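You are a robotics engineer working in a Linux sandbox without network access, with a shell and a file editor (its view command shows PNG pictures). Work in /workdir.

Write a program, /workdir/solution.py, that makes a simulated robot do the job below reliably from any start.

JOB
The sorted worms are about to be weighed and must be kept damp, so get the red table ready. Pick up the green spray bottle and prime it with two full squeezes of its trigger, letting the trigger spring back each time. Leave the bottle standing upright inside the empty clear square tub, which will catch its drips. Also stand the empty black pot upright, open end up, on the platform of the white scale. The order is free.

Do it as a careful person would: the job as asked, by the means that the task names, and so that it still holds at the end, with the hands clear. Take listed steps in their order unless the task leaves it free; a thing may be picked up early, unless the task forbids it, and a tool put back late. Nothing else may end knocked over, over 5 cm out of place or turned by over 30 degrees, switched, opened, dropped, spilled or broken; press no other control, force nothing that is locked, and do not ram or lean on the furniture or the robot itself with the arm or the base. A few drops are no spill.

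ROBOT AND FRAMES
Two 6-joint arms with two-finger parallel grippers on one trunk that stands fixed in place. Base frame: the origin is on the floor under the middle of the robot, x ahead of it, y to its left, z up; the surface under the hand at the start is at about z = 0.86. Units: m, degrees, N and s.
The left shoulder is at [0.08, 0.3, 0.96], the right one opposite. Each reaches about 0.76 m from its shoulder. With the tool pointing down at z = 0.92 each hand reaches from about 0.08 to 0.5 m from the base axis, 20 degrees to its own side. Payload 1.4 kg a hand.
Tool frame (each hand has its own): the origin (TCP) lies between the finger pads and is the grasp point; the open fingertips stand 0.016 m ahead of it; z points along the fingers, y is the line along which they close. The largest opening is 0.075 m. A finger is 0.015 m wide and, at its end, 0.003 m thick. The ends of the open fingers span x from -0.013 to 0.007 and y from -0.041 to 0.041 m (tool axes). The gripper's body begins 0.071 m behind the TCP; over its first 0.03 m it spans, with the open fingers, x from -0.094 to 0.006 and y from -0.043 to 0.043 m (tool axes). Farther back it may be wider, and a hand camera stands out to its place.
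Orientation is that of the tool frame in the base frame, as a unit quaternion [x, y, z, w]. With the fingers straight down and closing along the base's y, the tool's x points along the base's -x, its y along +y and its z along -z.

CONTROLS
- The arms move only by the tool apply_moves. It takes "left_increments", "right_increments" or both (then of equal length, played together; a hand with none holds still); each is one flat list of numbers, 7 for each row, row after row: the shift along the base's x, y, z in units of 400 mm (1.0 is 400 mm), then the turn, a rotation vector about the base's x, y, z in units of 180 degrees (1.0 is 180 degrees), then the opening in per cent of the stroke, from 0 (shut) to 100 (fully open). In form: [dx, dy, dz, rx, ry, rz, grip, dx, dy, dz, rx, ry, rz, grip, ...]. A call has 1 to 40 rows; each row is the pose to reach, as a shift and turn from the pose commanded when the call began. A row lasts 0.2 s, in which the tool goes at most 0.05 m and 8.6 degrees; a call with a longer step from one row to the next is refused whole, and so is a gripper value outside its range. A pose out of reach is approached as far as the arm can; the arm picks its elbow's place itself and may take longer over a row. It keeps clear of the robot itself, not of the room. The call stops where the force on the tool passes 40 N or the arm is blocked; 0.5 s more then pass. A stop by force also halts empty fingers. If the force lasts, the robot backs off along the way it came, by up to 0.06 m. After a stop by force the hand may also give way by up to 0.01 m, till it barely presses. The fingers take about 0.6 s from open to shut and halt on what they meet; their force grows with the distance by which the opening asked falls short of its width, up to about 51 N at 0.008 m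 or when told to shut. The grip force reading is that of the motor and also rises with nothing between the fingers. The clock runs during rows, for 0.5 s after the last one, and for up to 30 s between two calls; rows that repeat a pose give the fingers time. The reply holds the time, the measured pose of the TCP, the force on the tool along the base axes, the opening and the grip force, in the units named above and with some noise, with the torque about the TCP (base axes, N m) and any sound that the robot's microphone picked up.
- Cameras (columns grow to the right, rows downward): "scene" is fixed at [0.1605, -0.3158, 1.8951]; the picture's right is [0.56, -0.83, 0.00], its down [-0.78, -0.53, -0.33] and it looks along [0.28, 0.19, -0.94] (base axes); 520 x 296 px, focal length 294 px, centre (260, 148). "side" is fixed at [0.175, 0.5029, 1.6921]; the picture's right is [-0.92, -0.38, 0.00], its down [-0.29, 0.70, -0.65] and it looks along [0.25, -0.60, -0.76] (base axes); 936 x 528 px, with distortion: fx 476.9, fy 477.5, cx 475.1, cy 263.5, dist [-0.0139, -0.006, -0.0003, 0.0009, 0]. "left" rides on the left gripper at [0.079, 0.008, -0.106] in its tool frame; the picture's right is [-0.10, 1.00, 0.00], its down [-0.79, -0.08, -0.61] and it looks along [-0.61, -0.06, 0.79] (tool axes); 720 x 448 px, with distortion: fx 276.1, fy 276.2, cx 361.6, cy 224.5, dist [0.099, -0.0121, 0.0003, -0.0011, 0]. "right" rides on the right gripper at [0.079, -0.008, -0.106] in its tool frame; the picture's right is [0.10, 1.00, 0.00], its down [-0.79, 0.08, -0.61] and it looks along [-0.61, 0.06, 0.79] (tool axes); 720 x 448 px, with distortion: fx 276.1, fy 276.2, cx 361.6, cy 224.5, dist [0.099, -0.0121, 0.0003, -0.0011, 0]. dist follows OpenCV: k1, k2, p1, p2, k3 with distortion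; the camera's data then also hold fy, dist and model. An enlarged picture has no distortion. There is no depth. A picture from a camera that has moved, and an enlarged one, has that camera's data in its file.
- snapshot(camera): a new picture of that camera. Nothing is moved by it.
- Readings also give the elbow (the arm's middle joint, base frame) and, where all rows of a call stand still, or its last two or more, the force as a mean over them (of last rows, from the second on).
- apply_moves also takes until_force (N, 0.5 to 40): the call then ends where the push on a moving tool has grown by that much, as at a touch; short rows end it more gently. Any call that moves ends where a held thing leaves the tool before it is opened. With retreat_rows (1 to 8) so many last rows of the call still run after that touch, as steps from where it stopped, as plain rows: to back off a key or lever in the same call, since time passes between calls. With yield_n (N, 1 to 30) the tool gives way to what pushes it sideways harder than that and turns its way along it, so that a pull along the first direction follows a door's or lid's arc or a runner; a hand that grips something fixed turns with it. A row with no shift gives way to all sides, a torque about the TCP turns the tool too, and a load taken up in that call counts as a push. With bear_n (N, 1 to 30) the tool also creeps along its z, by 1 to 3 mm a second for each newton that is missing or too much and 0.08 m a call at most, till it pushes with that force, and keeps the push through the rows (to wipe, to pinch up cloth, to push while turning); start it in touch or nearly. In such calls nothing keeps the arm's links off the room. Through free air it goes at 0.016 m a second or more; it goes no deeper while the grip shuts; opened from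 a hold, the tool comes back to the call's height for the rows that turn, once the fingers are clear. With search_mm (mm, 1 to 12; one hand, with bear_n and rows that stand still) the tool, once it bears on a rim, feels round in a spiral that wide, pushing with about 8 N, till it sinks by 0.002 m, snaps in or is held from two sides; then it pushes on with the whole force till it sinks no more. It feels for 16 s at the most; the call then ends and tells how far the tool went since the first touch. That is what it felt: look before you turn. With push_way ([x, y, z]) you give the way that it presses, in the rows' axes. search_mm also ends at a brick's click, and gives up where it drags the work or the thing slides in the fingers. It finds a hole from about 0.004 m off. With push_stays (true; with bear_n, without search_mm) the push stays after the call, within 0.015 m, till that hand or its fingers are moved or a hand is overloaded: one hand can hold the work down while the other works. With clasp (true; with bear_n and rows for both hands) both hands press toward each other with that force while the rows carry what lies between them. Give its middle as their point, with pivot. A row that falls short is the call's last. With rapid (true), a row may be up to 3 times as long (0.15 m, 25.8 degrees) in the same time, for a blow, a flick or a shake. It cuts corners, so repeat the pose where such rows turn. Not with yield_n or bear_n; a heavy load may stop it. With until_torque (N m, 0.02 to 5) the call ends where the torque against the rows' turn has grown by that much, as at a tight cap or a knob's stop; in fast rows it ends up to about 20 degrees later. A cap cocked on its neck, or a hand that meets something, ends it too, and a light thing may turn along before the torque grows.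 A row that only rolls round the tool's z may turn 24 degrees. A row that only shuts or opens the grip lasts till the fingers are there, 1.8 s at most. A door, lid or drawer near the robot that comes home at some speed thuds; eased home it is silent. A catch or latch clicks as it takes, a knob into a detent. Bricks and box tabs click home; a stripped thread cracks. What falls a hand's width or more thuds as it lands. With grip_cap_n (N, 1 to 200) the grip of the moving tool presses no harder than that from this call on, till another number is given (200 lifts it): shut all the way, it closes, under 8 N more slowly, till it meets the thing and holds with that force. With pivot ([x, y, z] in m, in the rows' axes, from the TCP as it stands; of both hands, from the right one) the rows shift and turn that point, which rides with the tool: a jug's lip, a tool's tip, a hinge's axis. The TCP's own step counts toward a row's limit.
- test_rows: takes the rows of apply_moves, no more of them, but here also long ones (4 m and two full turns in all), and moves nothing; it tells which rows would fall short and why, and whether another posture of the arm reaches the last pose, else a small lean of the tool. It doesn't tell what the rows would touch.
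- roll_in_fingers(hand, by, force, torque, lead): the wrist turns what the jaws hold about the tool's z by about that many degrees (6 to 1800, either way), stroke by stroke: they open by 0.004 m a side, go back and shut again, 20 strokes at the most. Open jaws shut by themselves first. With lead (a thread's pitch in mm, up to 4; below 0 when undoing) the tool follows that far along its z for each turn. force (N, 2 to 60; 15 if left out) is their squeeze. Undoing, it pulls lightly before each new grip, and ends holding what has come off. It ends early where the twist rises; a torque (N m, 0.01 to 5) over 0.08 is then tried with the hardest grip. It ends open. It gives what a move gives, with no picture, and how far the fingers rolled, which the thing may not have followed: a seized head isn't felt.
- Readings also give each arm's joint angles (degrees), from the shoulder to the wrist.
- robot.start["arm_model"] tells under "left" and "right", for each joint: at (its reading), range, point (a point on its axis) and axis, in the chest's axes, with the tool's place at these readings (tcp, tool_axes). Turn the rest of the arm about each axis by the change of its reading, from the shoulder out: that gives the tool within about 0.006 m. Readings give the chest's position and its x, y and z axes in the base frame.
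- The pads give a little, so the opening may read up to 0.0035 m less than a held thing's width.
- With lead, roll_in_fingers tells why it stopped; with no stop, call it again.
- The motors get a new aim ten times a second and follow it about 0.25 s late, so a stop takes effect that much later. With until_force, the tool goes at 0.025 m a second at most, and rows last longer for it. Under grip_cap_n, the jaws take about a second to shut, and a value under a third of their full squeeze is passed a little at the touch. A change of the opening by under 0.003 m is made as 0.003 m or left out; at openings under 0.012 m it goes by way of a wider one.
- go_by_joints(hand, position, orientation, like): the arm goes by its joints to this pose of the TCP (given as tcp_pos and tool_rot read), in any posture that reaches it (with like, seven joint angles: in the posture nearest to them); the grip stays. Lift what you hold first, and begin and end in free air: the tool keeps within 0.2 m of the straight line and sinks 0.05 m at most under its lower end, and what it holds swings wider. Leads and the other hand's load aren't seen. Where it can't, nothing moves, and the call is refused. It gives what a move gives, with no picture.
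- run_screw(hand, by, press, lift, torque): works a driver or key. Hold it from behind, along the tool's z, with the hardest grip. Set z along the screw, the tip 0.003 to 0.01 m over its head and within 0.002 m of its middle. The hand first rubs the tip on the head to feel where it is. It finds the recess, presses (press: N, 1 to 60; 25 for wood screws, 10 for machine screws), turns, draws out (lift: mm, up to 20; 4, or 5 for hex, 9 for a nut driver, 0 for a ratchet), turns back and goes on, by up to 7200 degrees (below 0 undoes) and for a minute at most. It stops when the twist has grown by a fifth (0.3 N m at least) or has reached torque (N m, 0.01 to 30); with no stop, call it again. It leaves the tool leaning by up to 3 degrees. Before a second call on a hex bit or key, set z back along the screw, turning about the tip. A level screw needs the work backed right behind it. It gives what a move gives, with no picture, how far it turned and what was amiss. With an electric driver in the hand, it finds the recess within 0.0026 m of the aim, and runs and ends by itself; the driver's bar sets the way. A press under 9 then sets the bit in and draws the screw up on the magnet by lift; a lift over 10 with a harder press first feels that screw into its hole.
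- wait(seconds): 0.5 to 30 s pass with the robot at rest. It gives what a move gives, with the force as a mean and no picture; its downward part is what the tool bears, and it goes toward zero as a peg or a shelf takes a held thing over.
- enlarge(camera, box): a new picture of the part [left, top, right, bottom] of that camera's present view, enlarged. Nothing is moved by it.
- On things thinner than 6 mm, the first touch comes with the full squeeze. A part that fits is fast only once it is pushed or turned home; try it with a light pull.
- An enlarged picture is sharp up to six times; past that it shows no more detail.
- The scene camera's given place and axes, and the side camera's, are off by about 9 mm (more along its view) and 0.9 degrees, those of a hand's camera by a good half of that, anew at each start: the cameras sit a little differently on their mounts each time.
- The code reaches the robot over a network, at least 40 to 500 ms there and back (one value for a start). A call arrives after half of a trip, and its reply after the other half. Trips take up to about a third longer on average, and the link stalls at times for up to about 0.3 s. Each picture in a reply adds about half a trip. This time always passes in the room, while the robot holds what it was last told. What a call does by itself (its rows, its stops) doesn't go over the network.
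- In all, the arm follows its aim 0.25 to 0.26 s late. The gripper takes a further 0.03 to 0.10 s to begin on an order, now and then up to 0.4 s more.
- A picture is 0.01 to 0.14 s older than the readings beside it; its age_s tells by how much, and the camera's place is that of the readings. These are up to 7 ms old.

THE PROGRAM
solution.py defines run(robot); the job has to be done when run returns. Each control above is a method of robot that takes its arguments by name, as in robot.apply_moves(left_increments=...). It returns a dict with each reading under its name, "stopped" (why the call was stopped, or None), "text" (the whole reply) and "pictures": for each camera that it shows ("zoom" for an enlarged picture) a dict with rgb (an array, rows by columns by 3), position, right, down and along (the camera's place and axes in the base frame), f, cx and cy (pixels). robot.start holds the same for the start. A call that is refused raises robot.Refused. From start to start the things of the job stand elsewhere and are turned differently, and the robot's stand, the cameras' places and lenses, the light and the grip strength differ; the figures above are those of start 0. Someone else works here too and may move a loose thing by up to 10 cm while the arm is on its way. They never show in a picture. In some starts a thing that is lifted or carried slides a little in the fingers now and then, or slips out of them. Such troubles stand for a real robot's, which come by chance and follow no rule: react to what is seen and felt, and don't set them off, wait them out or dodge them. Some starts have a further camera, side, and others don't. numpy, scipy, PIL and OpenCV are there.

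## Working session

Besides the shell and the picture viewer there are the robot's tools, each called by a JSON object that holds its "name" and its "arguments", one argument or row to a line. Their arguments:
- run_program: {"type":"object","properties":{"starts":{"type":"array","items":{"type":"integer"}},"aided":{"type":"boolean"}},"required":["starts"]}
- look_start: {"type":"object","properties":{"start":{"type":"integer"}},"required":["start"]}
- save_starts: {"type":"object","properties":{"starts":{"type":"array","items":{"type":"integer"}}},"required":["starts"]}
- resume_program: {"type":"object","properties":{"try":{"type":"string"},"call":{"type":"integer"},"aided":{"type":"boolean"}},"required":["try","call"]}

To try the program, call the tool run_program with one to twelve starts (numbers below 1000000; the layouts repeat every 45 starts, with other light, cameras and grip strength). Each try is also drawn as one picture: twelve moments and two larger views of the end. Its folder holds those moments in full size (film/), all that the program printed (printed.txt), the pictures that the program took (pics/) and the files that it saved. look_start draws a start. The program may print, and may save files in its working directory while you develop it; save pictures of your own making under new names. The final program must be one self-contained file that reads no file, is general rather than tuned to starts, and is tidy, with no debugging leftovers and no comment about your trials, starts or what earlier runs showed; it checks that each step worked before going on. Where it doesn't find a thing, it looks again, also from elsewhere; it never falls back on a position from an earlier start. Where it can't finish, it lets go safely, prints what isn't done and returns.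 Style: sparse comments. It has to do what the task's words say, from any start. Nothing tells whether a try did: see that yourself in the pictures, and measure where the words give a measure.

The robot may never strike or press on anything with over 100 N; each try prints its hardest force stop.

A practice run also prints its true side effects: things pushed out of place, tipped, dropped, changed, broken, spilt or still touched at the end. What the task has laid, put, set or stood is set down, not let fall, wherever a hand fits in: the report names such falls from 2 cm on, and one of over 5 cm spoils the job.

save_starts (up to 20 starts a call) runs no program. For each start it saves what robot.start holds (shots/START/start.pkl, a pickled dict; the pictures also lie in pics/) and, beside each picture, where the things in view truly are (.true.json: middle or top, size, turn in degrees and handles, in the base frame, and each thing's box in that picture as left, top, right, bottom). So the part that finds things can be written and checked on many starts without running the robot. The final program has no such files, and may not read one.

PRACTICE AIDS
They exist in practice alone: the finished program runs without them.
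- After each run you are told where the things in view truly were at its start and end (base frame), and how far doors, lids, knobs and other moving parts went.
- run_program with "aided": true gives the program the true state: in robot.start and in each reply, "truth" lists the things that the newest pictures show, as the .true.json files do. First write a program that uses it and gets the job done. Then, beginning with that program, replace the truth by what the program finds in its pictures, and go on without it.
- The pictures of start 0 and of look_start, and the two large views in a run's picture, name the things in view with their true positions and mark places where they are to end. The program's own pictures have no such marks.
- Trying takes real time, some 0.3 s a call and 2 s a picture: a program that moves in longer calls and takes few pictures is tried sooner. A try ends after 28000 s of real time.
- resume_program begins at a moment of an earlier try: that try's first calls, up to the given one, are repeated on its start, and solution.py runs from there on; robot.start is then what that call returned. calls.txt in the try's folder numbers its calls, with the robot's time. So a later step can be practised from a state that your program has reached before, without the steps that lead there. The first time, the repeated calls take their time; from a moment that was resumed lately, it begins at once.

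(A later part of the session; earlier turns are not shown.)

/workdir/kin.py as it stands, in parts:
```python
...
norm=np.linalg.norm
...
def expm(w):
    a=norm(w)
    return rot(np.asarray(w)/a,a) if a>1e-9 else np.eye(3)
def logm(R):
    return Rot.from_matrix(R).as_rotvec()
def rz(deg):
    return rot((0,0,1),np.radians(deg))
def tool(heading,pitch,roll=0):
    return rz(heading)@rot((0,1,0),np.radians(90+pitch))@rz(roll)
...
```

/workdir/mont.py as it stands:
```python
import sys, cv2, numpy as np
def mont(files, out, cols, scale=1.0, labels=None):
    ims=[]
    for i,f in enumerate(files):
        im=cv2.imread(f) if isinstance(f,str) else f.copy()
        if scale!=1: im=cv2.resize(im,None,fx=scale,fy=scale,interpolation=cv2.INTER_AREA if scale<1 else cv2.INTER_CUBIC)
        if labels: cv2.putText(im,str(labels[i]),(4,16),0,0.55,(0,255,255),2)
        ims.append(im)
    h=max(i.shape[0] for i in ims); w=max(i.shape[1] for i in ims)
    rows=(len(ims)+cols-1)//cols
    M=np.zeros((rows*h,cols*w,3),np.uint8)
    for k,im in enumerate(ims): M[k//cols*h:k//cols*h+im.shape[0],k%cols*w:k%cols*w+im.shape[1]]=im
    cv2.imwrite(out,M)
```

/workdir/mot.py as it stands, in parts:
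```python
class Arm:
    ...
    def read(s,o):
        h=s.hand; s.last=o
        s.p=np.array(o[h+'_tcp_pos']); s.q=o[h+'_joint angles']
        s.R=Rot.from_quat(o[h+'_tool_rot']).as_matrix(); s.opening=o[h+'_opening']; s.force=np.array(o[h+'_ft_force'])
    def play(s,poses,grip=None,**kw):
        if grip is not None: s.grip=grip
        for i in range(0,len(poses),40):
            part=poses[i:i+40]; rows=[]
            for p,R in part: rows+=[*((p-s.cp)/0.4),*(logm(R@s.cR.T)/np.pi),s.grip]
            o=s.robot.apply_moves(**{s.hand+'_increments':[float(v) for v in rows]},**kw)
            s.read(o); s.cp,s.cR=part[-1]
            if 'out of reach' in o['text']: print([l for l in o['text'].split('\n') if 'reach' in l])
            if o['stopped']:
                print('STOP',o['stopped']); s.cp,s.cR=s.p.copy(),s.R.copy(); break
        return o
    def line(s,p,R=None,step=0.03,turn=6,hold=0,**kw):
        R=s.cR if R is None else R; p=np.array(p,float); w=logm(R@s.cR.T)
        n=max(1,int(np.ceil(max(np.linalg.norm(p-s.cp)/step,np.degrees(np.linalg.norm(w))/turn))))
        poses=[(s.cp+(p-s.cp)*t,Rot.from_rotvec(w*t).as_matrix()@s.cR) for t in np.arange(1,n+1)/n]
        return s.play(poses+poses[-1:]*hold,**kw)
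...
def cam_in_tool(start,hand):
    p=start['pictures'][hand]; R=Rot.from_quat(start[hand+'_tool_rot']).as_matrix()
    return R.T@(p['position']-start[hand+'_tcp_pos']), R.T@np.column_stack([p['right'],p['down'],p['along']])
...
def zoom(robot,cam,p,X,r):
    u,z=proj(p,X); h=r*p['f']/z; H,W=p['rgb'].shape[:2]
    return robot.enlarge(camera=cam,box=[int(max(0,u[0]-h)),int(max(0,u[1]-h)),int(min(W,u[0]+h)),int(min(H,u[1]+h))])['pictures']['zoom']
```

View /workdir/view/a.png

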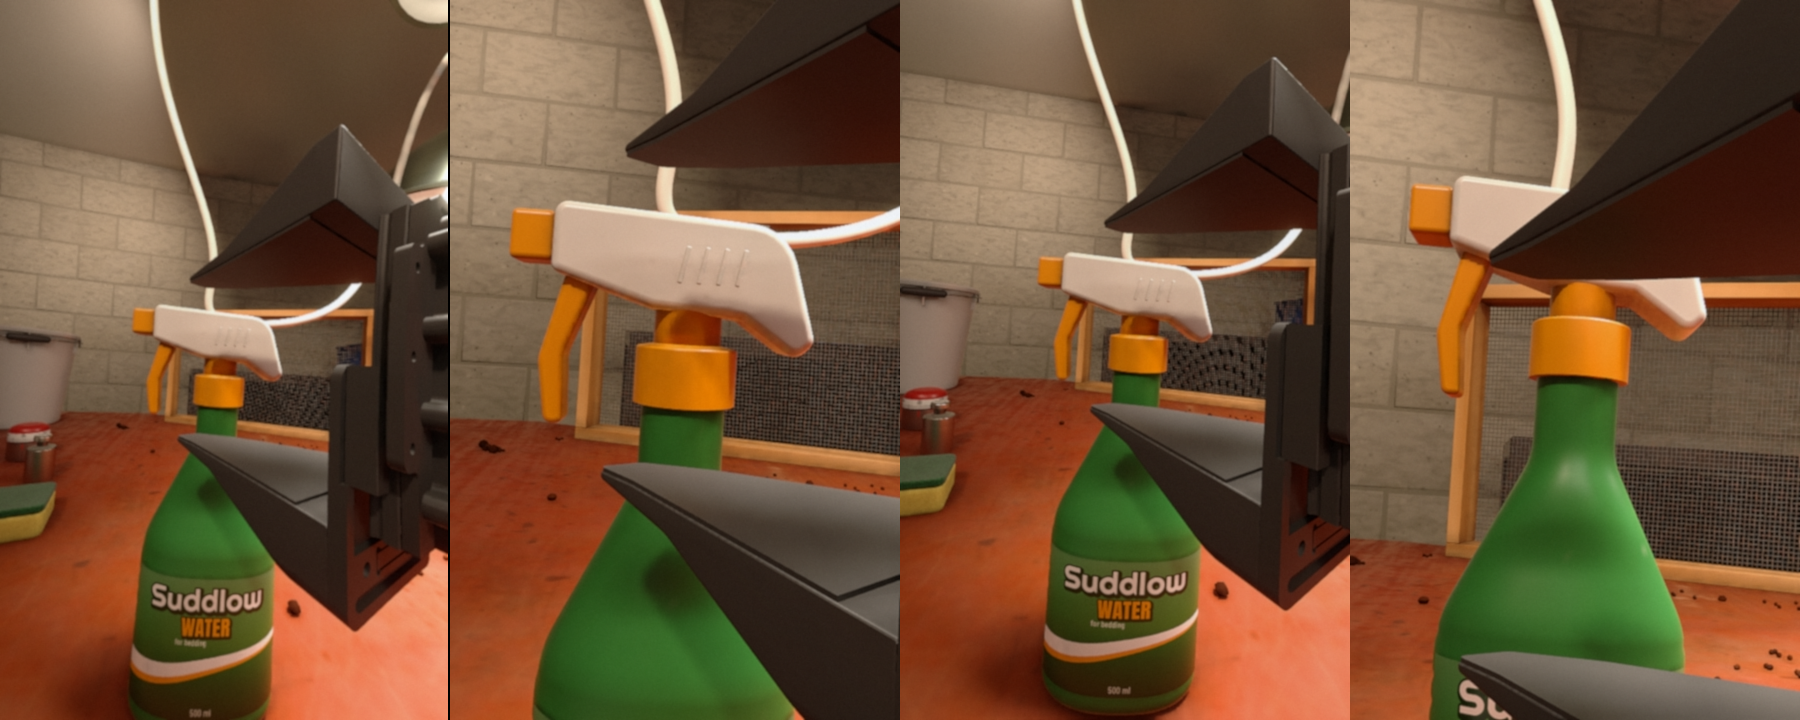

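View /workdir/view/b.png

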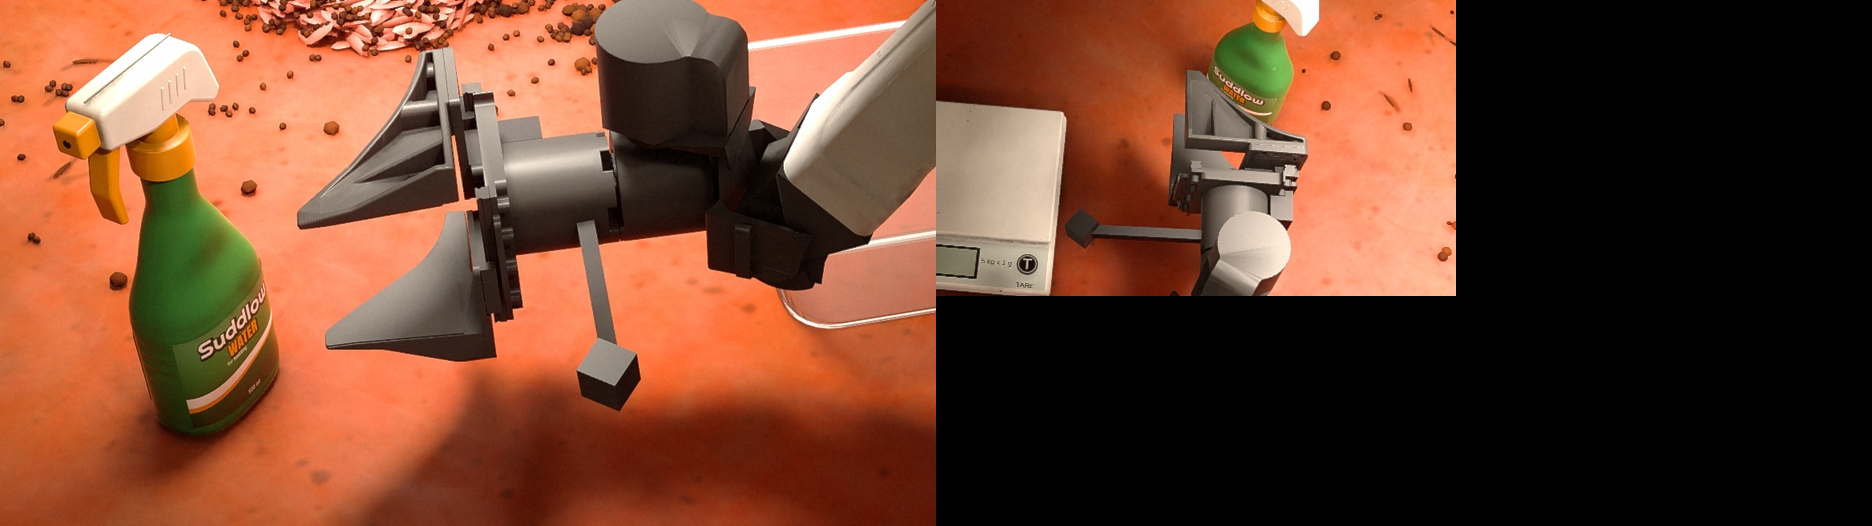

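```bash
cd /workdir; cat > util.py <<'E'
import json, cv2, numpy as np
from kin import *
def load(f):
    p=json.load(open(f[:-4]+'.json'))
    for k in ['position','right','down','along','dist']:
        if k in p: p[k]=np.array(p[k])
    p['rgb']=cv2.imread(f)[:,:,::-1].copy(); return p
def project(p,X):
    d=np.asarray(X,float)-p['position']; z=d@p['along']; x=d@p['right']/z; y=d@p['down']/z
    if 'dist' in p:
        k1,k2,p1,p2,k3=p['dist']; r=x*x+y*y; g=1+r*(k1+r*(k2+r*k3))
        x,y=x*g+2*p1*x*y+p2*(r+2*x*x),y*g+p1*(r+2*y*y)+2*p2*x*y
    return np.stack([p['cx']+p['f']*x,p['cy']+p.get('fy',p['f'])*y],-1)
def turn(p,w,t=(0,0,0)):
    q=dict(p); R=expm(w)
    for k in ['right','down','along']: q[k]=R@p[k]
    q['position']=p['position']+t; return q
E
python3 -c "
from util import *
from mont import *
ims=[]
for f in ['006_zoom','009_right','010_zoom']:
    p=load(f'runs/006_start0/pics/{f}.png')
    p=turn(p,np.radians([-3.3,0,0]))
    ex=rz(-95)[:,0]; o=np.array([0.727,-0.163,0.86])
    u,v=np.meshgrid(np.arange(-0.07,0.07,0.00025),np.arange(0.25,-0.02,-0.00025))
    m=project(p,o+u[...,None]*ex+v[...,None]*np.array([0,0,1])).astype(np.float32)
    im=cv2.remap(p['rgb'][:,:,::-1].copy(),m[...,0],m[...,1],cv2.INTER_CUBIC)
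    for k in range(-7,8): cv2.line(im,(280+40*k,0),(280+40*k,1080),(255,255,0) if k==0 else (160,160,160),1)
    for k in range(0,26): cv2.line(im,(0,1000-40*k),(560,1000-40*k),(160,160,160),1); cv2.putText(im,str(k*10),(2,998-40*k),0,0.4,(0,255,255))
    ims.append(im)
mont(ims,'view/a.png',3)
"
```

```text
(no output)
```

View /workdir/view/a.png

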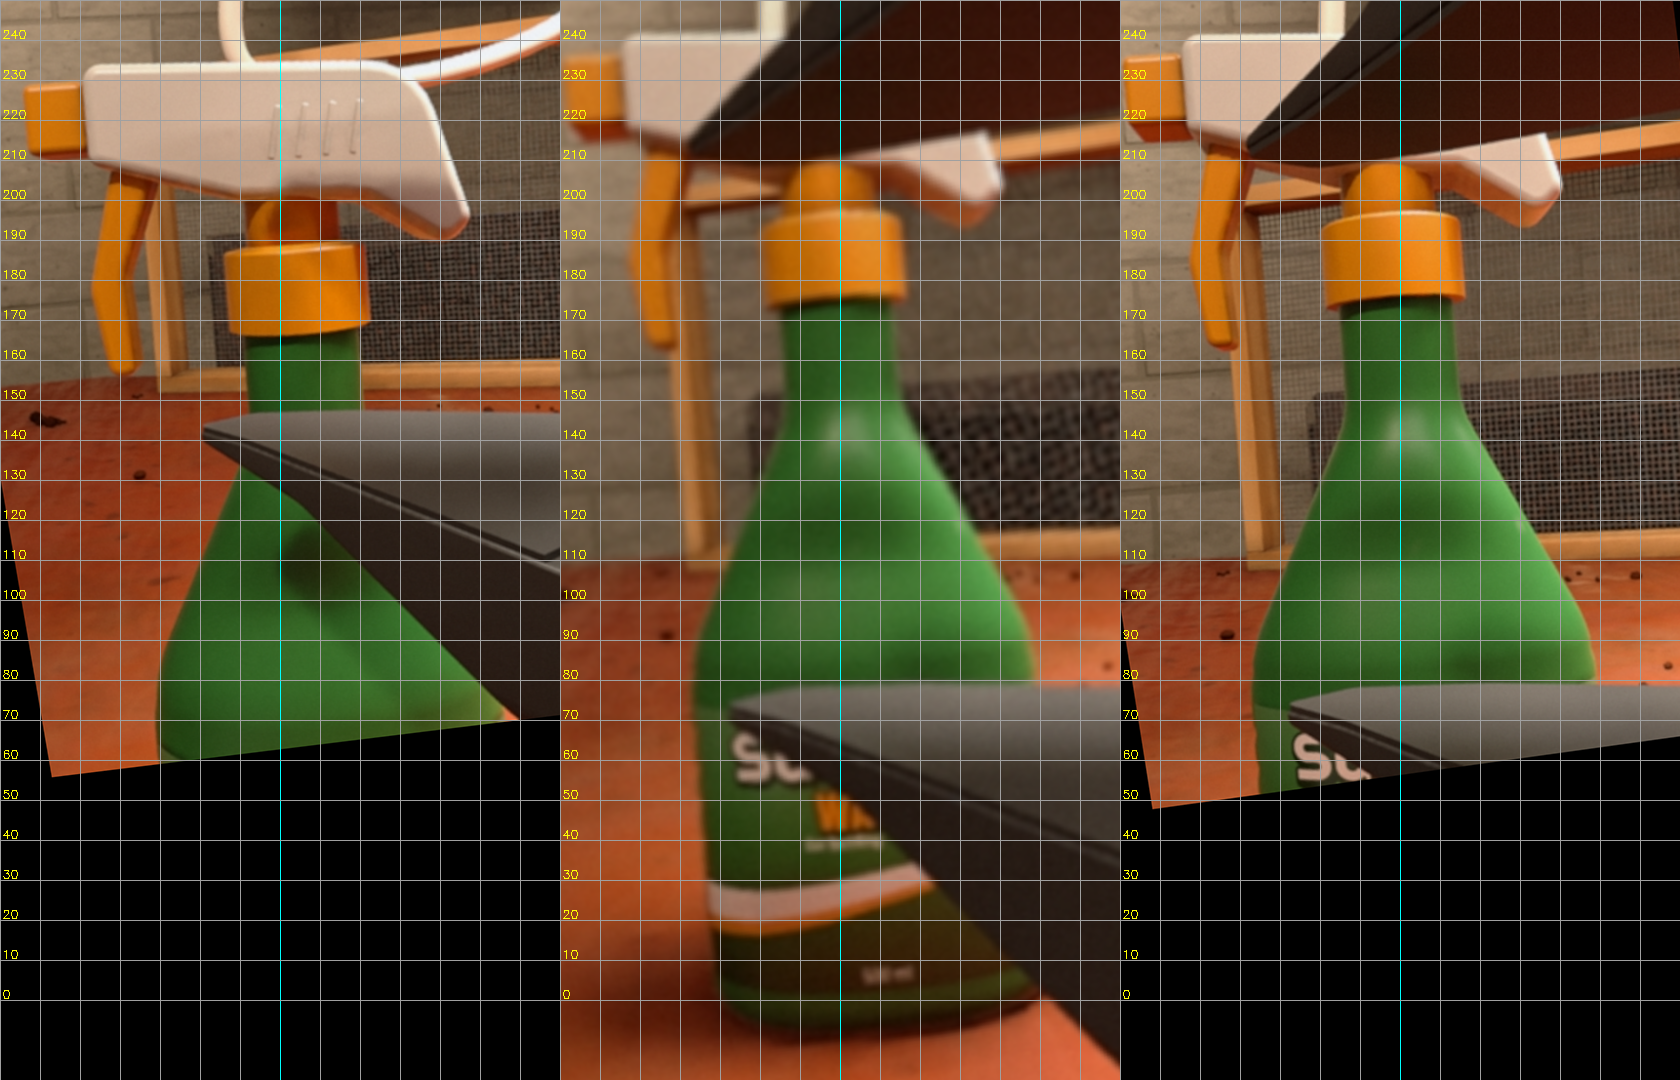

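```bash
cd /workdir; python3 -c "
from util import *
from mont import *
ims=[]
p=load('runs/006_start0/pics/012_zoom.png')
h=load('runs/006_start0/pics/009_right.png')
import pickle
from mot import *
" 2>/dev/null; cat > t.py <<'E'
from util import *
from mont import *
import pickle
exec(open('mot.py').read())
s=pickle.load(open('shots/0/start.pkl','rb')); c,C=cam_in_tool(s,'right')
p=load('runs/006_start0/pics/012_zoom.png')
h=load('runs/006_start0/pics/009_right.png')
R=np.column_stack([h['right'],h['down'],h['along']])@C.T; t=h['position']-R@c
print(t,R)
ims=[]
for y in [0.0375,-0.0375]:
    u,v=np.meshgrid(np.arange(-0.13,0.05,0.00025),np.arange(-0.12,0.05,0.00025))
    m=project(p,t+u[...,None]*R[:,2]+v[...,None]*R[:,0]+y*R[:,1]).astype(np.float32)
    im=cv2.remap(p['rgb'][:,:,::-1].copy(),m[...,0],m[...,1],cv2.INTER_CUBIC)
    for k in range(-13,5): cv2.line(im,(520+40*k,0),(520+40*k,1080),(255,255,0) if k==0 else (160,160,160),1); cv2.putText(im,str(k*10),(522+40*k,12),0,0.4,(0,255,255))
    for k in range(-12,5): cv2.line(im,(0,480+40*k),(900,480+40*k),(255,255,0) if k==0 else (160,160,160),1); cv2.putText(im,str(k*10),(2,478+40*k),0,0.4,(0,255,255))
    ims.append(im)
mont(ims[:1],'view/a.png',1)
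ims=[]
for f in ['006_zoom','010_zoom']:
    p=load(f'runs/006_start0/pics/{f}.png')
    p=turn(p,np.radians([1.0,0,0]),[0.009,0,-0.008 if f[1]=='0' else -0.016])
    ex=rz(-95)[:,0]; o=np.array([0.727,-0.163,0.86])
    u,v=np.meshgrid(np.arange(-0.07,0.07,0.00025),np.arange(0.25,0.07,-0.00025))
    m=project(p,o+u[...,None]*ex+v[...,None]*np.array([0,0,1])).astype(np.float32)
    im=cv2.remap(p['rgb'][:,:,::-1].copy(),m[...,0],m[...,1],cv2.INTER_CUBIC)
    for k in range(-7,8): cv2.line(im,(280+40*k,0),(280+40*k,1080),(255,255,0) if k==0 else (160,160,160),1)
    for k in range(0,26): cv2.line(im,(0,1000-40*k),(560,1000-40*k),(160,160,160),1); cv2.putText(im,str(k*10),(2,998-40*k),0,0.4,(0,255,255))
    ims.append(im)
mont(ims+[cv2.imread('view/a.png')],'view/a.png',3)
E
python3 t.py
```

```text
[ 0.6113872  -0.15463932  1.00035979] [[-0.5327227   0.01239613  0.84624491]
 [ 0.8462435   0.00408853  0.53271846]
 [ 0.00313571  0.99997008 -0.01262791]]
```

View /workdir/view/a.png

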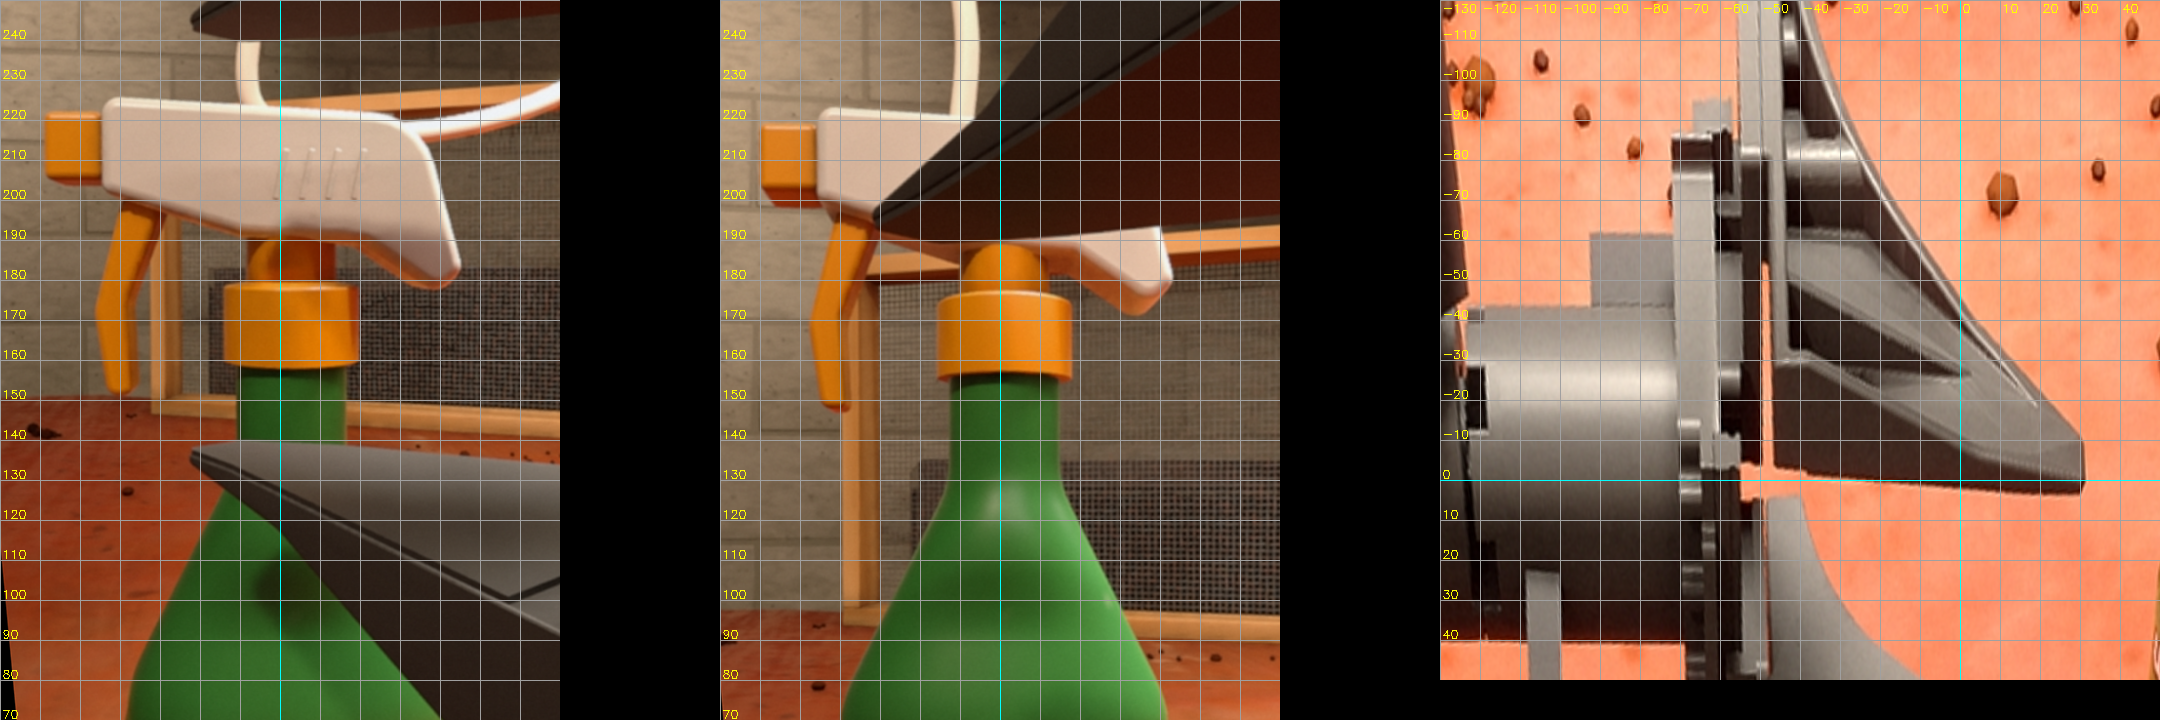

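```bash
cd /workdir; cat > t.py <<'E'
from util import *
from mont import *
import pickle,glob,os
def truth(s):
    T={}
    for f in glob.glob(f'shots/{s}/pics/*.true.json'):
        for t in json.load(open(f))['things']: T[t['name']]=t
    return T
ims=[];lab=[]
for s in list(range(45))+[50]:
    if not os.path.exists(f'shots/{s}/start.pkl'): continue
    T=truth(s); b=T['water mister']; n=np.array(b['centre'])+0.01*rz(b['yaw'])[:,0]
    dr=n[:2]-[0.06,-0.3]; dl=n[:2]-[0.06,0.3]
    al=(b['yaw']+180-np.degrees(np.arctan2(dr[1],dr[0]))+180)%360-180
    pl=np.array(T['scale platform']['top'])
    print(f"{s}: dR {norm(dr):.3f} dL {norm(dl):.3f} a {al:.0f} plat {norm(pl[:2]-[0.06,0.3]):.3f} bt {norm(n[:2]-T['weigh tub']['top'][:2]):.2f} bs {norm(n[:2]-pl[:2]):.2f}",end=' | ')
    if s in [0,1,7,9,11,36,14,22]:
        p=load(f'shots/{s}/pics/000_scene.png')
        u,v=np.meshgrid(np.arange(0.9,-1.0,-0.004),np.arange(1.4,0,-0.004))
        m=project(p,np.stack([v,u,u*0+0.86],-1)).astype(np.float32)
        im=cv2.remap(p['rgb'][:,:,::-1].copy(),m[...,0],m[...,1],cv2.INTER_LINEAR)
        for k in range(0,19): cv2.line(im,(25*k,0),(25*k,8 if k!=9 else 350),(255,255,0),1)
        for k in range(0,14): cv2.line(im,(0,25*k),(8 if k!=9 else 500,25*k),(255,255,0),1)
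        ims.append(im);lab.append(s)
mont(ims,'view/a.png',4,1,lab)
E
python3 t.py; grep -h -o '{"name": "[a-z ]*lamp[^}]*}' shots/*/pics/*.true.json | sort | uniq | head
```

```text
0: dR 0.678 dL 0.817 a 74 plat 0.511 bt 0.41 bs 0.31 | 1: dR 0.771 dL 0.903 a 71 plat 0.686 bt 0.38 bs 0.29 | 2: dR 0.776 dL 0.898 a 103 plat 0.575 bt 0.31 bs 0.34 | 3: dR 0.721 dL 0.804 a 172 plat 0.633 bt 0.37 bs 0.21 | 4: dR 0.587 dL 0.705 a -90 plat 0.662 bt 0.19 bs 0.26 | 6: dR 0.641 dL 0.709 a 121 plat 0.734 bt 0.26 bs 0.25 | 7: dR 0.554 dL 0.627 a -77 plat 0.575 bt 0.23 bs 0.29 | 8: dR 0.774 dL 0.846 a -43 plat 0.608 bt 0.38 bs 0.26 | 9: dR 0.767 dL 0.651 a -25 plat 0.565 bt 0.42 bs 0.24 | 10: dR 0.625 dL 0.684 a 57 plat 0.462 bt 0.24 bs 0.22 | 11: dR 0.551 dL 0.628 a -117 plat 0.558 bt 0.23 bs 0.22 | 12: dR 0.674 dL 0.850 a -13 plat 0.662 bt 0.33 bs 0.28 | 13: dR 0.652 dL 0.745 a -177 plat 0.513 bt 0.27 bs 0.26 | 14: dR 0.602 dL 0.701 a -30 plat 0.618 bt 0.27 bs 0.20 | 15: dR 0.651 dL 0.799 a 102 plat 0.581 bt 0.19 bs 0.24 | 16: dR 0.689 dL 0.812 a -102 plat 0.555 bt 0.41 bs 0.26 | 17: dR 0.685 dL 0.884 a 122 plat 0.565 bt 0.31 bs 0.34 | 18: dR 0.742 dL 0.776 a 80 plat 0.629 bt 0.41 bs 0.28 | 20: dR 0.629 dL 0.740 a 58 plat 0.624 bt 0.26 bs 0.26 | 21: dR 0.643 dL 0.820 a -22 plat 0.698 bt 0.29 bs 0.19 | 22: dR 0.665 dL 0.723 a -24 plat 0.579 bt 0.22 bs 0.26 | 23: dR 0.692 dL 0.744 a -174 plat 0.657 bt 0.33 bs 0.20 | 24: dR 0.679 dL 0.784 a 82 plat 0.613 bt 0.27 bs 0.22 | 25: dR 0.631 dL 0.766 a 5 plat 0.652 bt 0.18 bs 0.21 | 26: dR 0.678 dL 0.755 a -126 plat 0.645 bt 0.24 bs 0.17 | 27: dR 0.678 dL 0.760 a -73 plat 0.466 bt 0.32 bs 0.29 | 28: dR 0.685 dL 0.835 a 39 plat 0.689 bt 0.31 bs 0.20 | 29: dR 0.676 dL 0.716 a 87 plat 0.450 bt 0.27 bs 0.27 | 30: dR 0.667 dL 0.802 a 159 plat 0.512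 bt 0.27 bs 0.29 | 31: dR 0.694 dL 0.724 a -41 plat 0.497 bt 0.27 bs 0.23 | 32: dR 0.615 dL 0.775 a -1 plat 0.757 bt 0.29 bs 0.22 | 33: dR 0.679 dL 0.774 a 76 plat 0.669 bt 0.22 bs 0.17 | 34: dR 0.771 dL 0.889 a 13 plat 0.729 bt 0.28 bs 0.28 | 36: dR 0.683 dL 0.903 a 133 plat 0.619 bt 0.39 bs 0.28 | 37: dR 0.694 dL 0.779 a -170 plat 0.738 bt 0.22 bs 0.20 | 38: dR 0.607 dL 0.746 a -168 plat 0.629 bt 0.25 bs 0.23 | 40: dR 0.770 dL 0.833 a -107 plat 0.496 bt 0.30 bs 0.34 | 41: dR 0.645 dL 0.774 a -81 plat 0.477 bt 0.22 bs 0.31 | 42: dR 0.639 dL 0.740 a 96 plat 0.716 bt 0.30 bs 0.30 | 43: dR 0.674 dL 0.774 a 73 plat 0.732 bt 0.22 bs 0.20 | 44: dR 0.648 dL 0.714 a -91 plat 0.735 bt 0.26 bs 0.22 | 50: dR 0.595 dL 0.711 a -122 plat 0.625 bt 0.25 bs 0.20 | {"name": "small lamp plug", "centre": [0.85, 0.546, 1.017], "size": [0.03, 0.049, 0.047], "yaw": 0.0, "tilt": 90, "foot_top_z": [0.993, 1.042], "box": [32, 167, 51, 180]}
{"name": "small lamp plug", "centre": [0.85, 0.546, 1.017], "size": [0.03, 0.049, 0.047], "yaw": 0.0, "tilt": 90, "foot_top_z": [0.993, 1.042], "box": [526, 54, 541, 77]}
{"name": "small lamp plug", "centre": [0.85, 0.546, 1.017], "size": [0.03, 0.049, 0.047], "yaw": 0.0, "tilt": 90, "foot_top_z": [0.993, 1.042]}
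```

View /workdir/view/a.png

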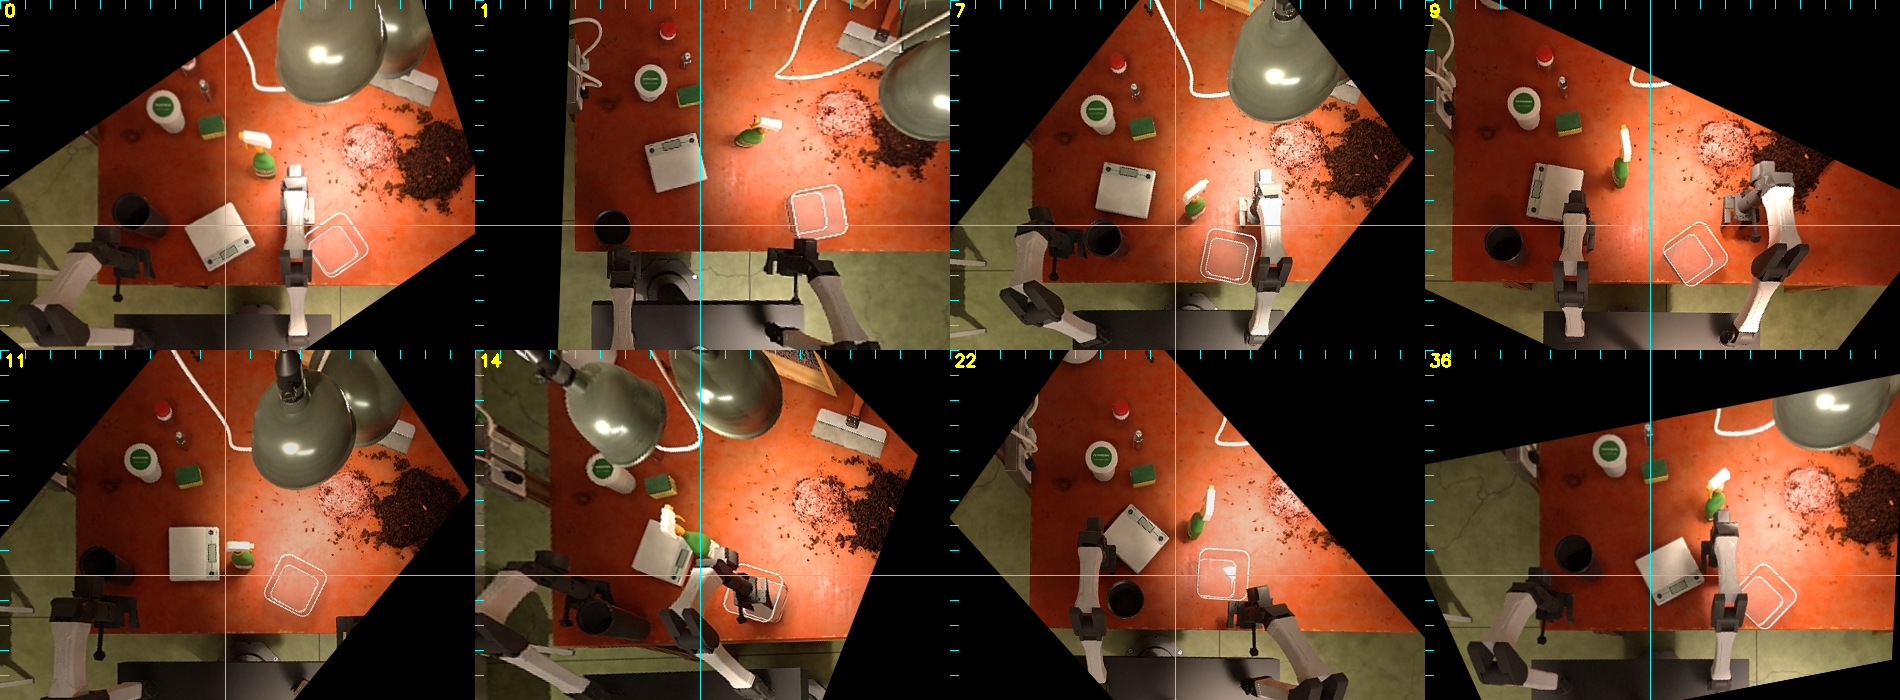

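```bash
cd /workdir; cat > t.py <<'E'
from util import *
def ray(p,u):
    d=p['along']+(u[0]-p['cx'])/p['f']*p['right']+(u[1]-p['cy'])/p['f']*p['down']; return d/norm(d)
def tri(obs):
    A=sum(np.eye(3)-np.outer(ray(p,u),ray(p,u)) for p,u in obs); b=sum((np.eye(3)-np.outer(ray(p,u),ray(p,u)))@p['position'] for p,u in obs)
    X=np.linalg.solve(A,b); return X.round(3),[ (project(p,X)-u).round() for p,u in obs]
L=lambda s,c: load(f'shots/{s}/pics/000_{c}.png')
print('cord0',tri([(L(0,'scene'),(342,44)),(L(0,'side'),(297,123))]))
print('cord7',tri([(L(7,'scene'),(1436-1040,377-296)),(L(7,'side'),(1118-936,1323-1056))]))
print('lamp7',tri([(L(6,'scene'),(940-520,305-296)),(L(6,'side'),(700,1235-1056))]))
print('cord6',tri([(L(6,'scene'),(838-520,328-296)),(L(6,'side'),(700,1285-1056))]))
E
python3 t.py
cat > e2.py <<'E'
def run(robot):
    s=robot.start
    R=Arm(robot,'right')
    R.line([0.3,-0.25,0.92],tool(0,90),grip=0)
    R.line([0.43,-0.25,0.92]); o=R.line([0.43,-0.25,0.85],step=0.004,until_force=8); print('top',R.p,R.force,o['text'][-400:])
    R.line([0.43,-0.25,0.92]); R.line([0.31,-0.25,0.92])
    for d in [0.006,0.01,0.015,0.02,0.03,0.04,0.05,0.06]:
        x=0.385-d*1.1
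        t=np.array([x,-0.25,0.876-d])
        R.line([x,-0.25,R.cp[2]]); R.line(t)
        R.line(R.cp+t-R.p)
        p0=R.p.copy()
        o=R.line(R.cp+[0.06,0,0],step=0.004,until_force=10); print(d,p0,R.p,R.force,np.degrees(logm(R.R@tool(0,90).T)).round(1))
        if d in (0.02,0.05): zoom(robot,'side',s['pictures']['side'],R.p,0.08)
        R.line(R.cp+[-0.04,0,0])
E
cat kin.py mot.py e2.py > solution.py
```

```text
cord0 (array([ 0.854, -0.173,  1.105]), [array([ 1., -4.]), array([6., 4.])])
cord7 (array([ 0.851, -0.093,  1.103]), [array([ 3., -1.]), array([8., 2.])])
lamp7 (array([ 0.788, -0.277,  1.374]), [array([ 0., -1.]), array([-1.,  1.])])
cord6 (array([ 1.026, -0.093,  1.004]), [array([-0.,  3.]), array([ 2., -3.])])
```

{"name": "run_program", "arguments": {
  "starts": [1],
  "aided": true
}}

```text
start 1: the program ran to its end; ended at 66 s after 47 calls; force stops 0; side effects: none; picture: runs/007_start1/film.png
truly, at the start (base frame, m): water mister middle [0.824, -0.174, 0.972], turned -100.0 degrees; water mister trigger middle [0.83, -0.143, 1.04], turned to -0.0 degrees (shut 0.0, open 20.0); weigh tub top [0.535, -0.436, 0.864], turned 11.0 degrees; black pot middle [0.481, 0.341, 0.936], turned -45.0 degrees; scale platform top [0.713, 0.089, 0.889], turned 105.0 degrees; clear weighing tub middle [0.535, -0.436, 0.899], turned 11.0 degrees
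truly, at the end (base frame, m): water mister middle [0.824, -0.174, 0.972], turned -100.0 degrees; water mister trigger middle [0.83, -0.143, 1.04], turned to -0.0 degrees (shut 0.0, open 20.0); weigh tub top [0.535, -0.436, 0.864], turned 11.0 degrees; black pot middle [0.481, 0.341, 0.936], turned -45.0 degrees; scale platform top [0.713, 0.089, 0.889], turned 105.0 degrees; clear weighing tub middle [0.535, -0.436, 0.899], turned 11.0 degrees
truly, parts that move: water mister trigger turns from 0 (shut) to 20 (open) degrees: -0 at the start, -0 to -0 on the way, -0 at the end
tool got
top [ 0.4296 -0.2492  0.8752] [-2.6  0.5 -0.3] 5.1, 0.0, 82.5, 62.5, 90.1, 6.9]
right_elbow: [0.23, -0.2788, 1.176]
right joints allow a turn about the tool's z of: [110.0, -130.0]
chest position: [-0.0, -0.0001, 0.9599]
chest axes: [[1.0, 0.0, 0.0], [0.0, 1.0, 0.0], [0.0, 0.0, 1.0]]
stopped in row 16 (right hand): the force on the tool changed by as much as was asked; the commanded pose now lies on the row's line, as far along as the tool got
STOP stopped in row 6 (right hand): the force on the tool changed by as much as was asked; the commanded pose now lies on the row's line, as far along as the tool got
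0.006 [ 0.3802 -0.2503  0.8747] [ 0.3771 -0.2508  0.8754] [3.6 0.2 2.3] [-0.3  3.   0.2]
STOP stopped in row 7 (right hand): the force on the tool changed by as much as was asked; the commanded pose now lies on the row's line, as far along as the tool got
0.01 [ 0.3777 -0.2492  0.8743] [ 0.3745 -0.2496  0.8742] [5.8 0.9 0.4] [-0.2  5.2 -0. ]
STOP stopped in row 5 (right hand): the force on the tool changed by as much as was asked; the commanded pose now lies on the row's line, as far along as the tool got
0.015 [ 0.3687 -0.25    0.8664] [ 0.3651 -0.2502  0.8657] [ 2.1  1.2 -0.1] [0.2 5.8 0.1]
STOP stopped in row 5 (right hand): the force on the tool changed by as much as was asked; the commanded pose now lies on the row's line, as far along as the tool got
0.02 [ 0.3659 -0.2489  0.864 ] [ 0.3612 -0.2493  0.8628] [1.5 1.4 0.7] [0.5 7.3 0.2]
STOP stopped in row 8 (right hand): the force on the tool changed by as much as was asked; the commanded pose now lies on the row's line, as far along as the tool got
0.03 [ 0.357  -0.2488  0.8556] [ 0.3523 -0.2493  0.8572] [1.8 1.1 0.2] [ 0.8 10.1  0.3]
STOP stopped in row 4 (right hand): the force on the tool changed by as much as was asked; the commanded pose now lies on the row's line, as far along as the tool got
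0.04 [ 0.3376 -0.2497  0.8431] [ 0.3323 -0.2496  0.8449] [ 1.9 -0.4  1.3] [ 1.5 12.3  0.5]
STOP stopped in row 7 (right hand): the force on the tool changed by as much as was asked; the commanded pose now lies on the row's line, as far along as the tool got
0.05 [ 0.3303 -0.2488  0.8382] [ 0.324  -0.2482  0.8436] [0.1 1.5 1.1] [ 2.6 16.7  0.3]
STOP stopped in row 10 (right hand): the force on the tool changed by as much as was asked; the commanded pose now lies on the row's line, as far along as the tool got
0.06 [ 0.322  -0.2487  0.8363] [ 0.3145 -0.2485  0.8509] [1.8 2.3 3.8] [ 2.1 24.5 -0.1]
```

```bash
cd /workdir; python3 - <<'E'
t=open('/workdir/mot.py').read()
t=t.replace("""            s.read(o); s.cp,s.cR=part[-1]
""","""            way=[(s.cp,s.cR)]+part; s.read(o); s.cp,s.cR=part[-1]
""")
t=t.replace("""                print('STOP',o['stopped']); s.cp,s.cR=s.p.copy(),s.R.copy(); break""","""                print('STOP',o['stopped'][:90])
                s.cp,s.cR=min(way,key=lambda w:norm(w[0]-s.p)+0.1*norm(logm(w[1]@s.R.T))); break""")
open('/workdir/mot.py','w').write(t)
E
cat > e2.py <<'E'
def run(robot):
    np.set_printoptions(precision=1,suppress=True,linewidth=200)
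    s=robot.start
    R=Arm(robot,'right')
    R.line([0.3,-0.25,0.92],tool(0,90),grip=0)
    for d in [0.006,0.012,0.02,0.03,0.045,0.06]:
        x=0.385-d*1.0
        t=np.array([x,-0.25,0.876-d])
        R.line([x-0.01,-0.25,R.cp[2]]); R.line(t)
        R.line(R.cp+[0,0,(t-R.p)[2]])
        print('depth',d)
        for k in range(16):
            R.line(R.cp+[0.005,0,0])
            lag=R.cp-R.p
            print(R.p*1000,lag*1000,R.force,np.degrees(logm(R.R@tool(0,90).T)))
            if lag[0]>0.02: break
        if d in (0.02,0.045): zoom(robot,'side',s['pictures']['side'],R.p,0.08)
        R.line(R.cp+[-0.04,0,0])
E
cat kin.py mot.py e2.py > solution.py
```

```text
(no output)
```

{"name": "run_program", "arguments": {
  "starts": [1],
  "aided": true
}}

```text
start 1: the program ran to its end; ended at 86 s after 79 calls; force stops 1, the hardest at 47 N; side effects: none; picture: runs/008_start1/film.png
truly, at the start (base frame, m): water mister middle [0.824, -0.174, 0.972], turned -100.0 degrees; water mister trigger middle [0.83, -0.143, 1.04], turned to -0.0 degrees (shut 0.0, open 20.0); weigh tub top [0.535, -0.436, 0.864], turned 11.0 degrees; black pot middle [0.481, 0.341, 0.936], turned -45.0 degrees; scale platform top [0.713, 0.089, 0.889], turned 105.0 degrees; clear weighing tub middle [0.535, -0.436, 0.899], turned 11.0 degrees
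truly, at the end (base frame, m): water mister middle [0.824, -0.174, 0.972], turned -100.0 degrees; water mister trigger middle [0.83, -0.143, 1.04], turned to -0.0 degrees (shut 0.0, open 20.0); weigh tub top [0.535, -0.436, 0.864], turned 11.0 degrees; black pot middle [0.481, 0.341, 0.936], turned -45.0 degrees; scale platform top [0.713, 0.089, 0.889], turned 105.0 degrees; clear weighing tub middle [0.535, -0.436, 0.899], turned 11.0 degrees
truly, parts that move: water mister trigger turns from 0 (shut) to 20 (open) degrees: -0 at the start, -0 to -0 on the way, -0 at the end
] [ -8.8  -2.  -50.7] [-3.3 -0.3 27.8] [ 0.9 -3.4 -0.1]
[ 379.5 -248.   869.6] [ -4.5  -2.  -51.4] [-2.6 -0.9 28.4] [ 0.9 -2.6 -0.1]
[ 380.1 -248.4  869.6] [ -0.1  -1.6 -51.4] [-3.2 -1.  27.7] [ 0.7 -1.7 -0.1]
[ 380.7 -249.1  870.2] [  4.3  -0.9 -52. ] [-4.6  0.1 27.5] [ 0.6 -0.9 -0.2]
[ 381.2 -249.5  871. ] [  8.8  -0.5 -52.8] [-3.8 -0.4 28.2] [ 0.5  0.1 -0.2]
[ 381.7 -249.7  871.2] [ 13.3  -0.3 -53. ] [-3.6 -0.1 28.3] [ 0.5  1.3 -0.3]
[ 382.3 -249.7  871.2] [ 17.7  -0.3 -53. ] [-3.9 -0.1 27.3] [ 0.3  2.2 -0.3]
[ 382.7 -250.   871.2] [ 22.3   0.  -53. ] [-5.8  0.5 27. ] [ 0.5  3.3 -0.3]
STOP stopped in row 2 (right hand): the force on the tool passed its limit at 47 N (the reading
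depth 0.045
[ 372. -249.  872.] [-27.  -1. -41.] [-5.2 -1.5  3.9] [ 1.3 -8.3 -0.1]
[ 372.4 -249.3  872.1] [-22.4  -0.7 -41.1] [-5.2 -0.2  3. ] [ 1.1 -7.3 -0.1]
[ 372.7 -249.7  872.2] [-17.7  -0.3 -41.2] [-6.6 -1.2  3.3] [ 1.  -6.2 -0.1]
[ 373.1 -250.   872.1] [-13.1   0.  -41.1] [-8.1 -1.4  4.3] [ 0.9 -5.2 -0.1]
[ 373.9 -250.2  871.8] [ -8.9   0.2 -40.8] [-7.9 -1.2  3.9] [ 0.8 -4.2 -0.1]
[ 374.2 -250.   871.9] [ -4.2   0.  -40.9] [-8.5 -0.2  2.9] [ 0.6 -3.2 -0.2]
[ 374.3 -250.6  872. ] [  0.7   0.6 -41. ] [-8.6 -0.4  3.4] [ 0.6 -2.2  0. ]
[ 374.5 -250.6  872. ] [  5.5   0.6 -41. ] [-9.9 -0.8  4.7] [ 0.5 -1.3  0.1]
[ 374.8 -250.7  871.9] [ 10.2   0.7 -40.9] [-12.2  -0.8   2.3] [0.3 0.  0.1]
[ 375.2 -250.6  871.8] [ 14.8   0.6 -40.8] [-11.4  -0.2   2.7] [0.3 1.  0.2]
[ 375.7 -250.6  871.7] [ 19.3   0.6 -40.7] [-11.6   0.    2.6] [0.3 1.9 0.2]
[ 376.1 -250.7  871.5] [ 23.9   0.7 -40.5] [-12.6  -0.7   2.7] [0.2 3.3 0.3]
depth 0.06
[ 357.8 -247.1  849.1] [-27.8  -2.9 -69.7] [-9.5 -2.5 23.9] [ 1.7 -8.9  0. ]
[ 357.9 -247.9  849.5] [-22.9  -2.1 -70.1] [-9.  -1.4 23.9] [ 1.6 -7.8 -0.1]
[ 358.  -248.4  849.8] [-18.   -1.6 -70.4] [-10.2  -1.6  23.4] [ 1.5 -6.8  0. ]
[ 358.  -248.3  850.3] [-13.   -1.7 -70.9] [-10.7  -1.8  23.2] [ 1.4 -5.7  0.1]
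[ 358.  -248.8  850.5] [ -8.   -1.2 -71.1] [-10.4  -1.4  23.5] [ 1.5 -4.6  0.2]
[ 358.  -248.7  850.8] [ -3.   -1.3 -71.4] [-10.4  -1.3  24.1] [ 1.4 -3.4  0.2]
[ 357.9 -248.6  850.9] [  2.1  -1.4 -71.5] [-12.2  -1.7  23.7] [ 1.3 -2.4  0.3]
[ 358.  -249.1  851.1] [  7.   -0.9 -71.7] [-10.2   0.   23.8] [ 1.1 -1.1  0.3]
[ 357.8 -249.4  851.4] [ 12.2  -0.6 -72. ] [-11.9  -1.3  22.9] [ 1.1 -0.1  0.5]
[ 357.8 -249.4  851.7] [ 17.2  -0.6 -72.3] [-14.   -1.2  22.9] [1.1 1.  0.6]
[ 357.8 -249.6  852. ] [ 22.2  -0.4 -72.6] [-14.1  -1.3  23.5] [1.1 2.3 0.7]
```

```bash
cd /workdir; d=$(ls -d runs/* | tail -1); cat $d/printed.txt | awk '/depth/{print; n=0; next} {n++; if (n%2==0) print}' ; python3 -c "
from mont import *
import glob
fs=sorted(glob.glob('$d/pics/*zoom.png'))
mont([cv2.convertScaleAbs(cv2.imread(f)[:,200:736],alpha=2.5) for f in fs],'view/a.png',2,1)"
```

```text
depth 0.006
[ 380.8 -249.3  874.4] [ 8.2 -0.7 -9.2] [-6.9 -0.2  3.7] [-0.1  0.8 -0.1]
[ 381.6 -249.7  874.6] [17.4 -0.3 -9.4] [-7.5  0.6  2.9] [-0.1  3.1 -0.1]
depth 0.012
[ 380.3 -249.3  873.8] [  2.7  -0.7 -20.5] [-5.6 -0.6 10.2] [ 0.5 -0.7 -0.1]
[ 381.1 -249.3  873.8] [ 11.9  -0.7 -20.5] [-5.2 -0.6 10.5] [ 0.2  1.1 -0.1]
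[ 381.9 -249.8  873.6] [ 21.1  -0.2 -20.3] [-6.4  0.3  9.6] [ 0.   3.4 -0.2]
depth 0.02
[ 379.8 -248.5  872.9] [ -4.8  -1.5 -35.4] [-2.4 -1.2 19.5] [ 0.8 -2.9 -0.1]
[ 380.7 -249.2  872.7] [  4.3  -0.8 -35.2] [-3.8 -0.3 17.8] [ 0.6 -0.6 -0.2]
[ 381.4 -249.9  872.6] [ 13.6  -0.1 -35.1] [-4.7  0.2 16.5] [ 0.2  1.5 -0.2]
[ 382.1 -249.6  872.6] [ 22.9  -0.4 -35.1] [-5.7 -0.3 16.8] [ 0.   3.7 -0.2]
depth 0.03
[ 378.3 -248.3  868.5] [-13.3  -1.7 -50.3] [-4.3 -1.1 28.3] [ 1.1 -4.4  0. ]
[ 379.5 -248.   869.6] [ -4.5  -2.  -51.4] [-2.6 -0.9 28.4] [ 0.9 -2.6 -0.1]
[ 380.7 -249.1  870.2] [  4.3  -0.9 -52. ] [-4.6  0.1 27.5] [ 0.6 -0.9 -0.2]
[ 381.7 -249.7  871.2] [ 13.3  -0.3 -53. ] [-3.6 -0.1 28.3] [ 0.5  1.3 -0.3]
[ 382.7 -250.   871.2] [ 22.3   0.  -53. ] [-5.8  0.5 27. ] [ 0.5  3.3 -0.3]
depth 0.045
[ 372.4 -249.3  872.1] [-22.4  -0.7 -41.1] [-5.2 -0.2  3. ] [ 1.1 -7.3 -0.1]
[ 373.1 -250.   872.1] [-13.1   0.  -41.1] [-8.1 -1.4  4.3] [ 0.9 -5.2 -0.1]
[ 374.2 -250.   871.9] [ -4.2   0.  -40.9] [-8.5 -0.2  2.9] [ 0.6 -3.2 -0.2]
[ 374.5 -250.6  872. ] [  5.5   0.6 -41. ] [-9.9 -0.8  4.7] [ 0.5 -1.3  0.1]
[ 375.2 -250.6  871.8] [ 14.8   0.6 -40.8] [-11.4  -0.2   2.7] [0.3 1.  0.2]
[ 376.1 -250.7  871.5] [ 23.9   0.7 -40.5] [-12.6  -0.7   2.7] [0.2 3.3 0.3]
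depth 0.06
[ 357.9 -247.9  849.5] [-22.9  -2.1 -70.1] [-9.  -1.4 23.9] [ 1.6 -7.8 -0.1]
[ 358.  -248.3  850.3] [-13.   -1.7 -70.9] [-10.7  -1.8  23.2] [ 1.4 -5.7  0.1]
[ 358.  -248.7  850.8] [ -3.   -1.3 -71.4] [-10.4  -1.3  24.1] [ 1.4 -3.4  0.2]
[ 358.  -249.1  851.1] [  7.   -0.9 -71.7] [-10.2   0.   23.8] [ 1.1 -1.1  0.3]
[ 357.8 -249.4  851.7] [ 17.2  -0.6 -72.3] [-14.   -1.2  22.9] [1.1 1.  0.6]
```

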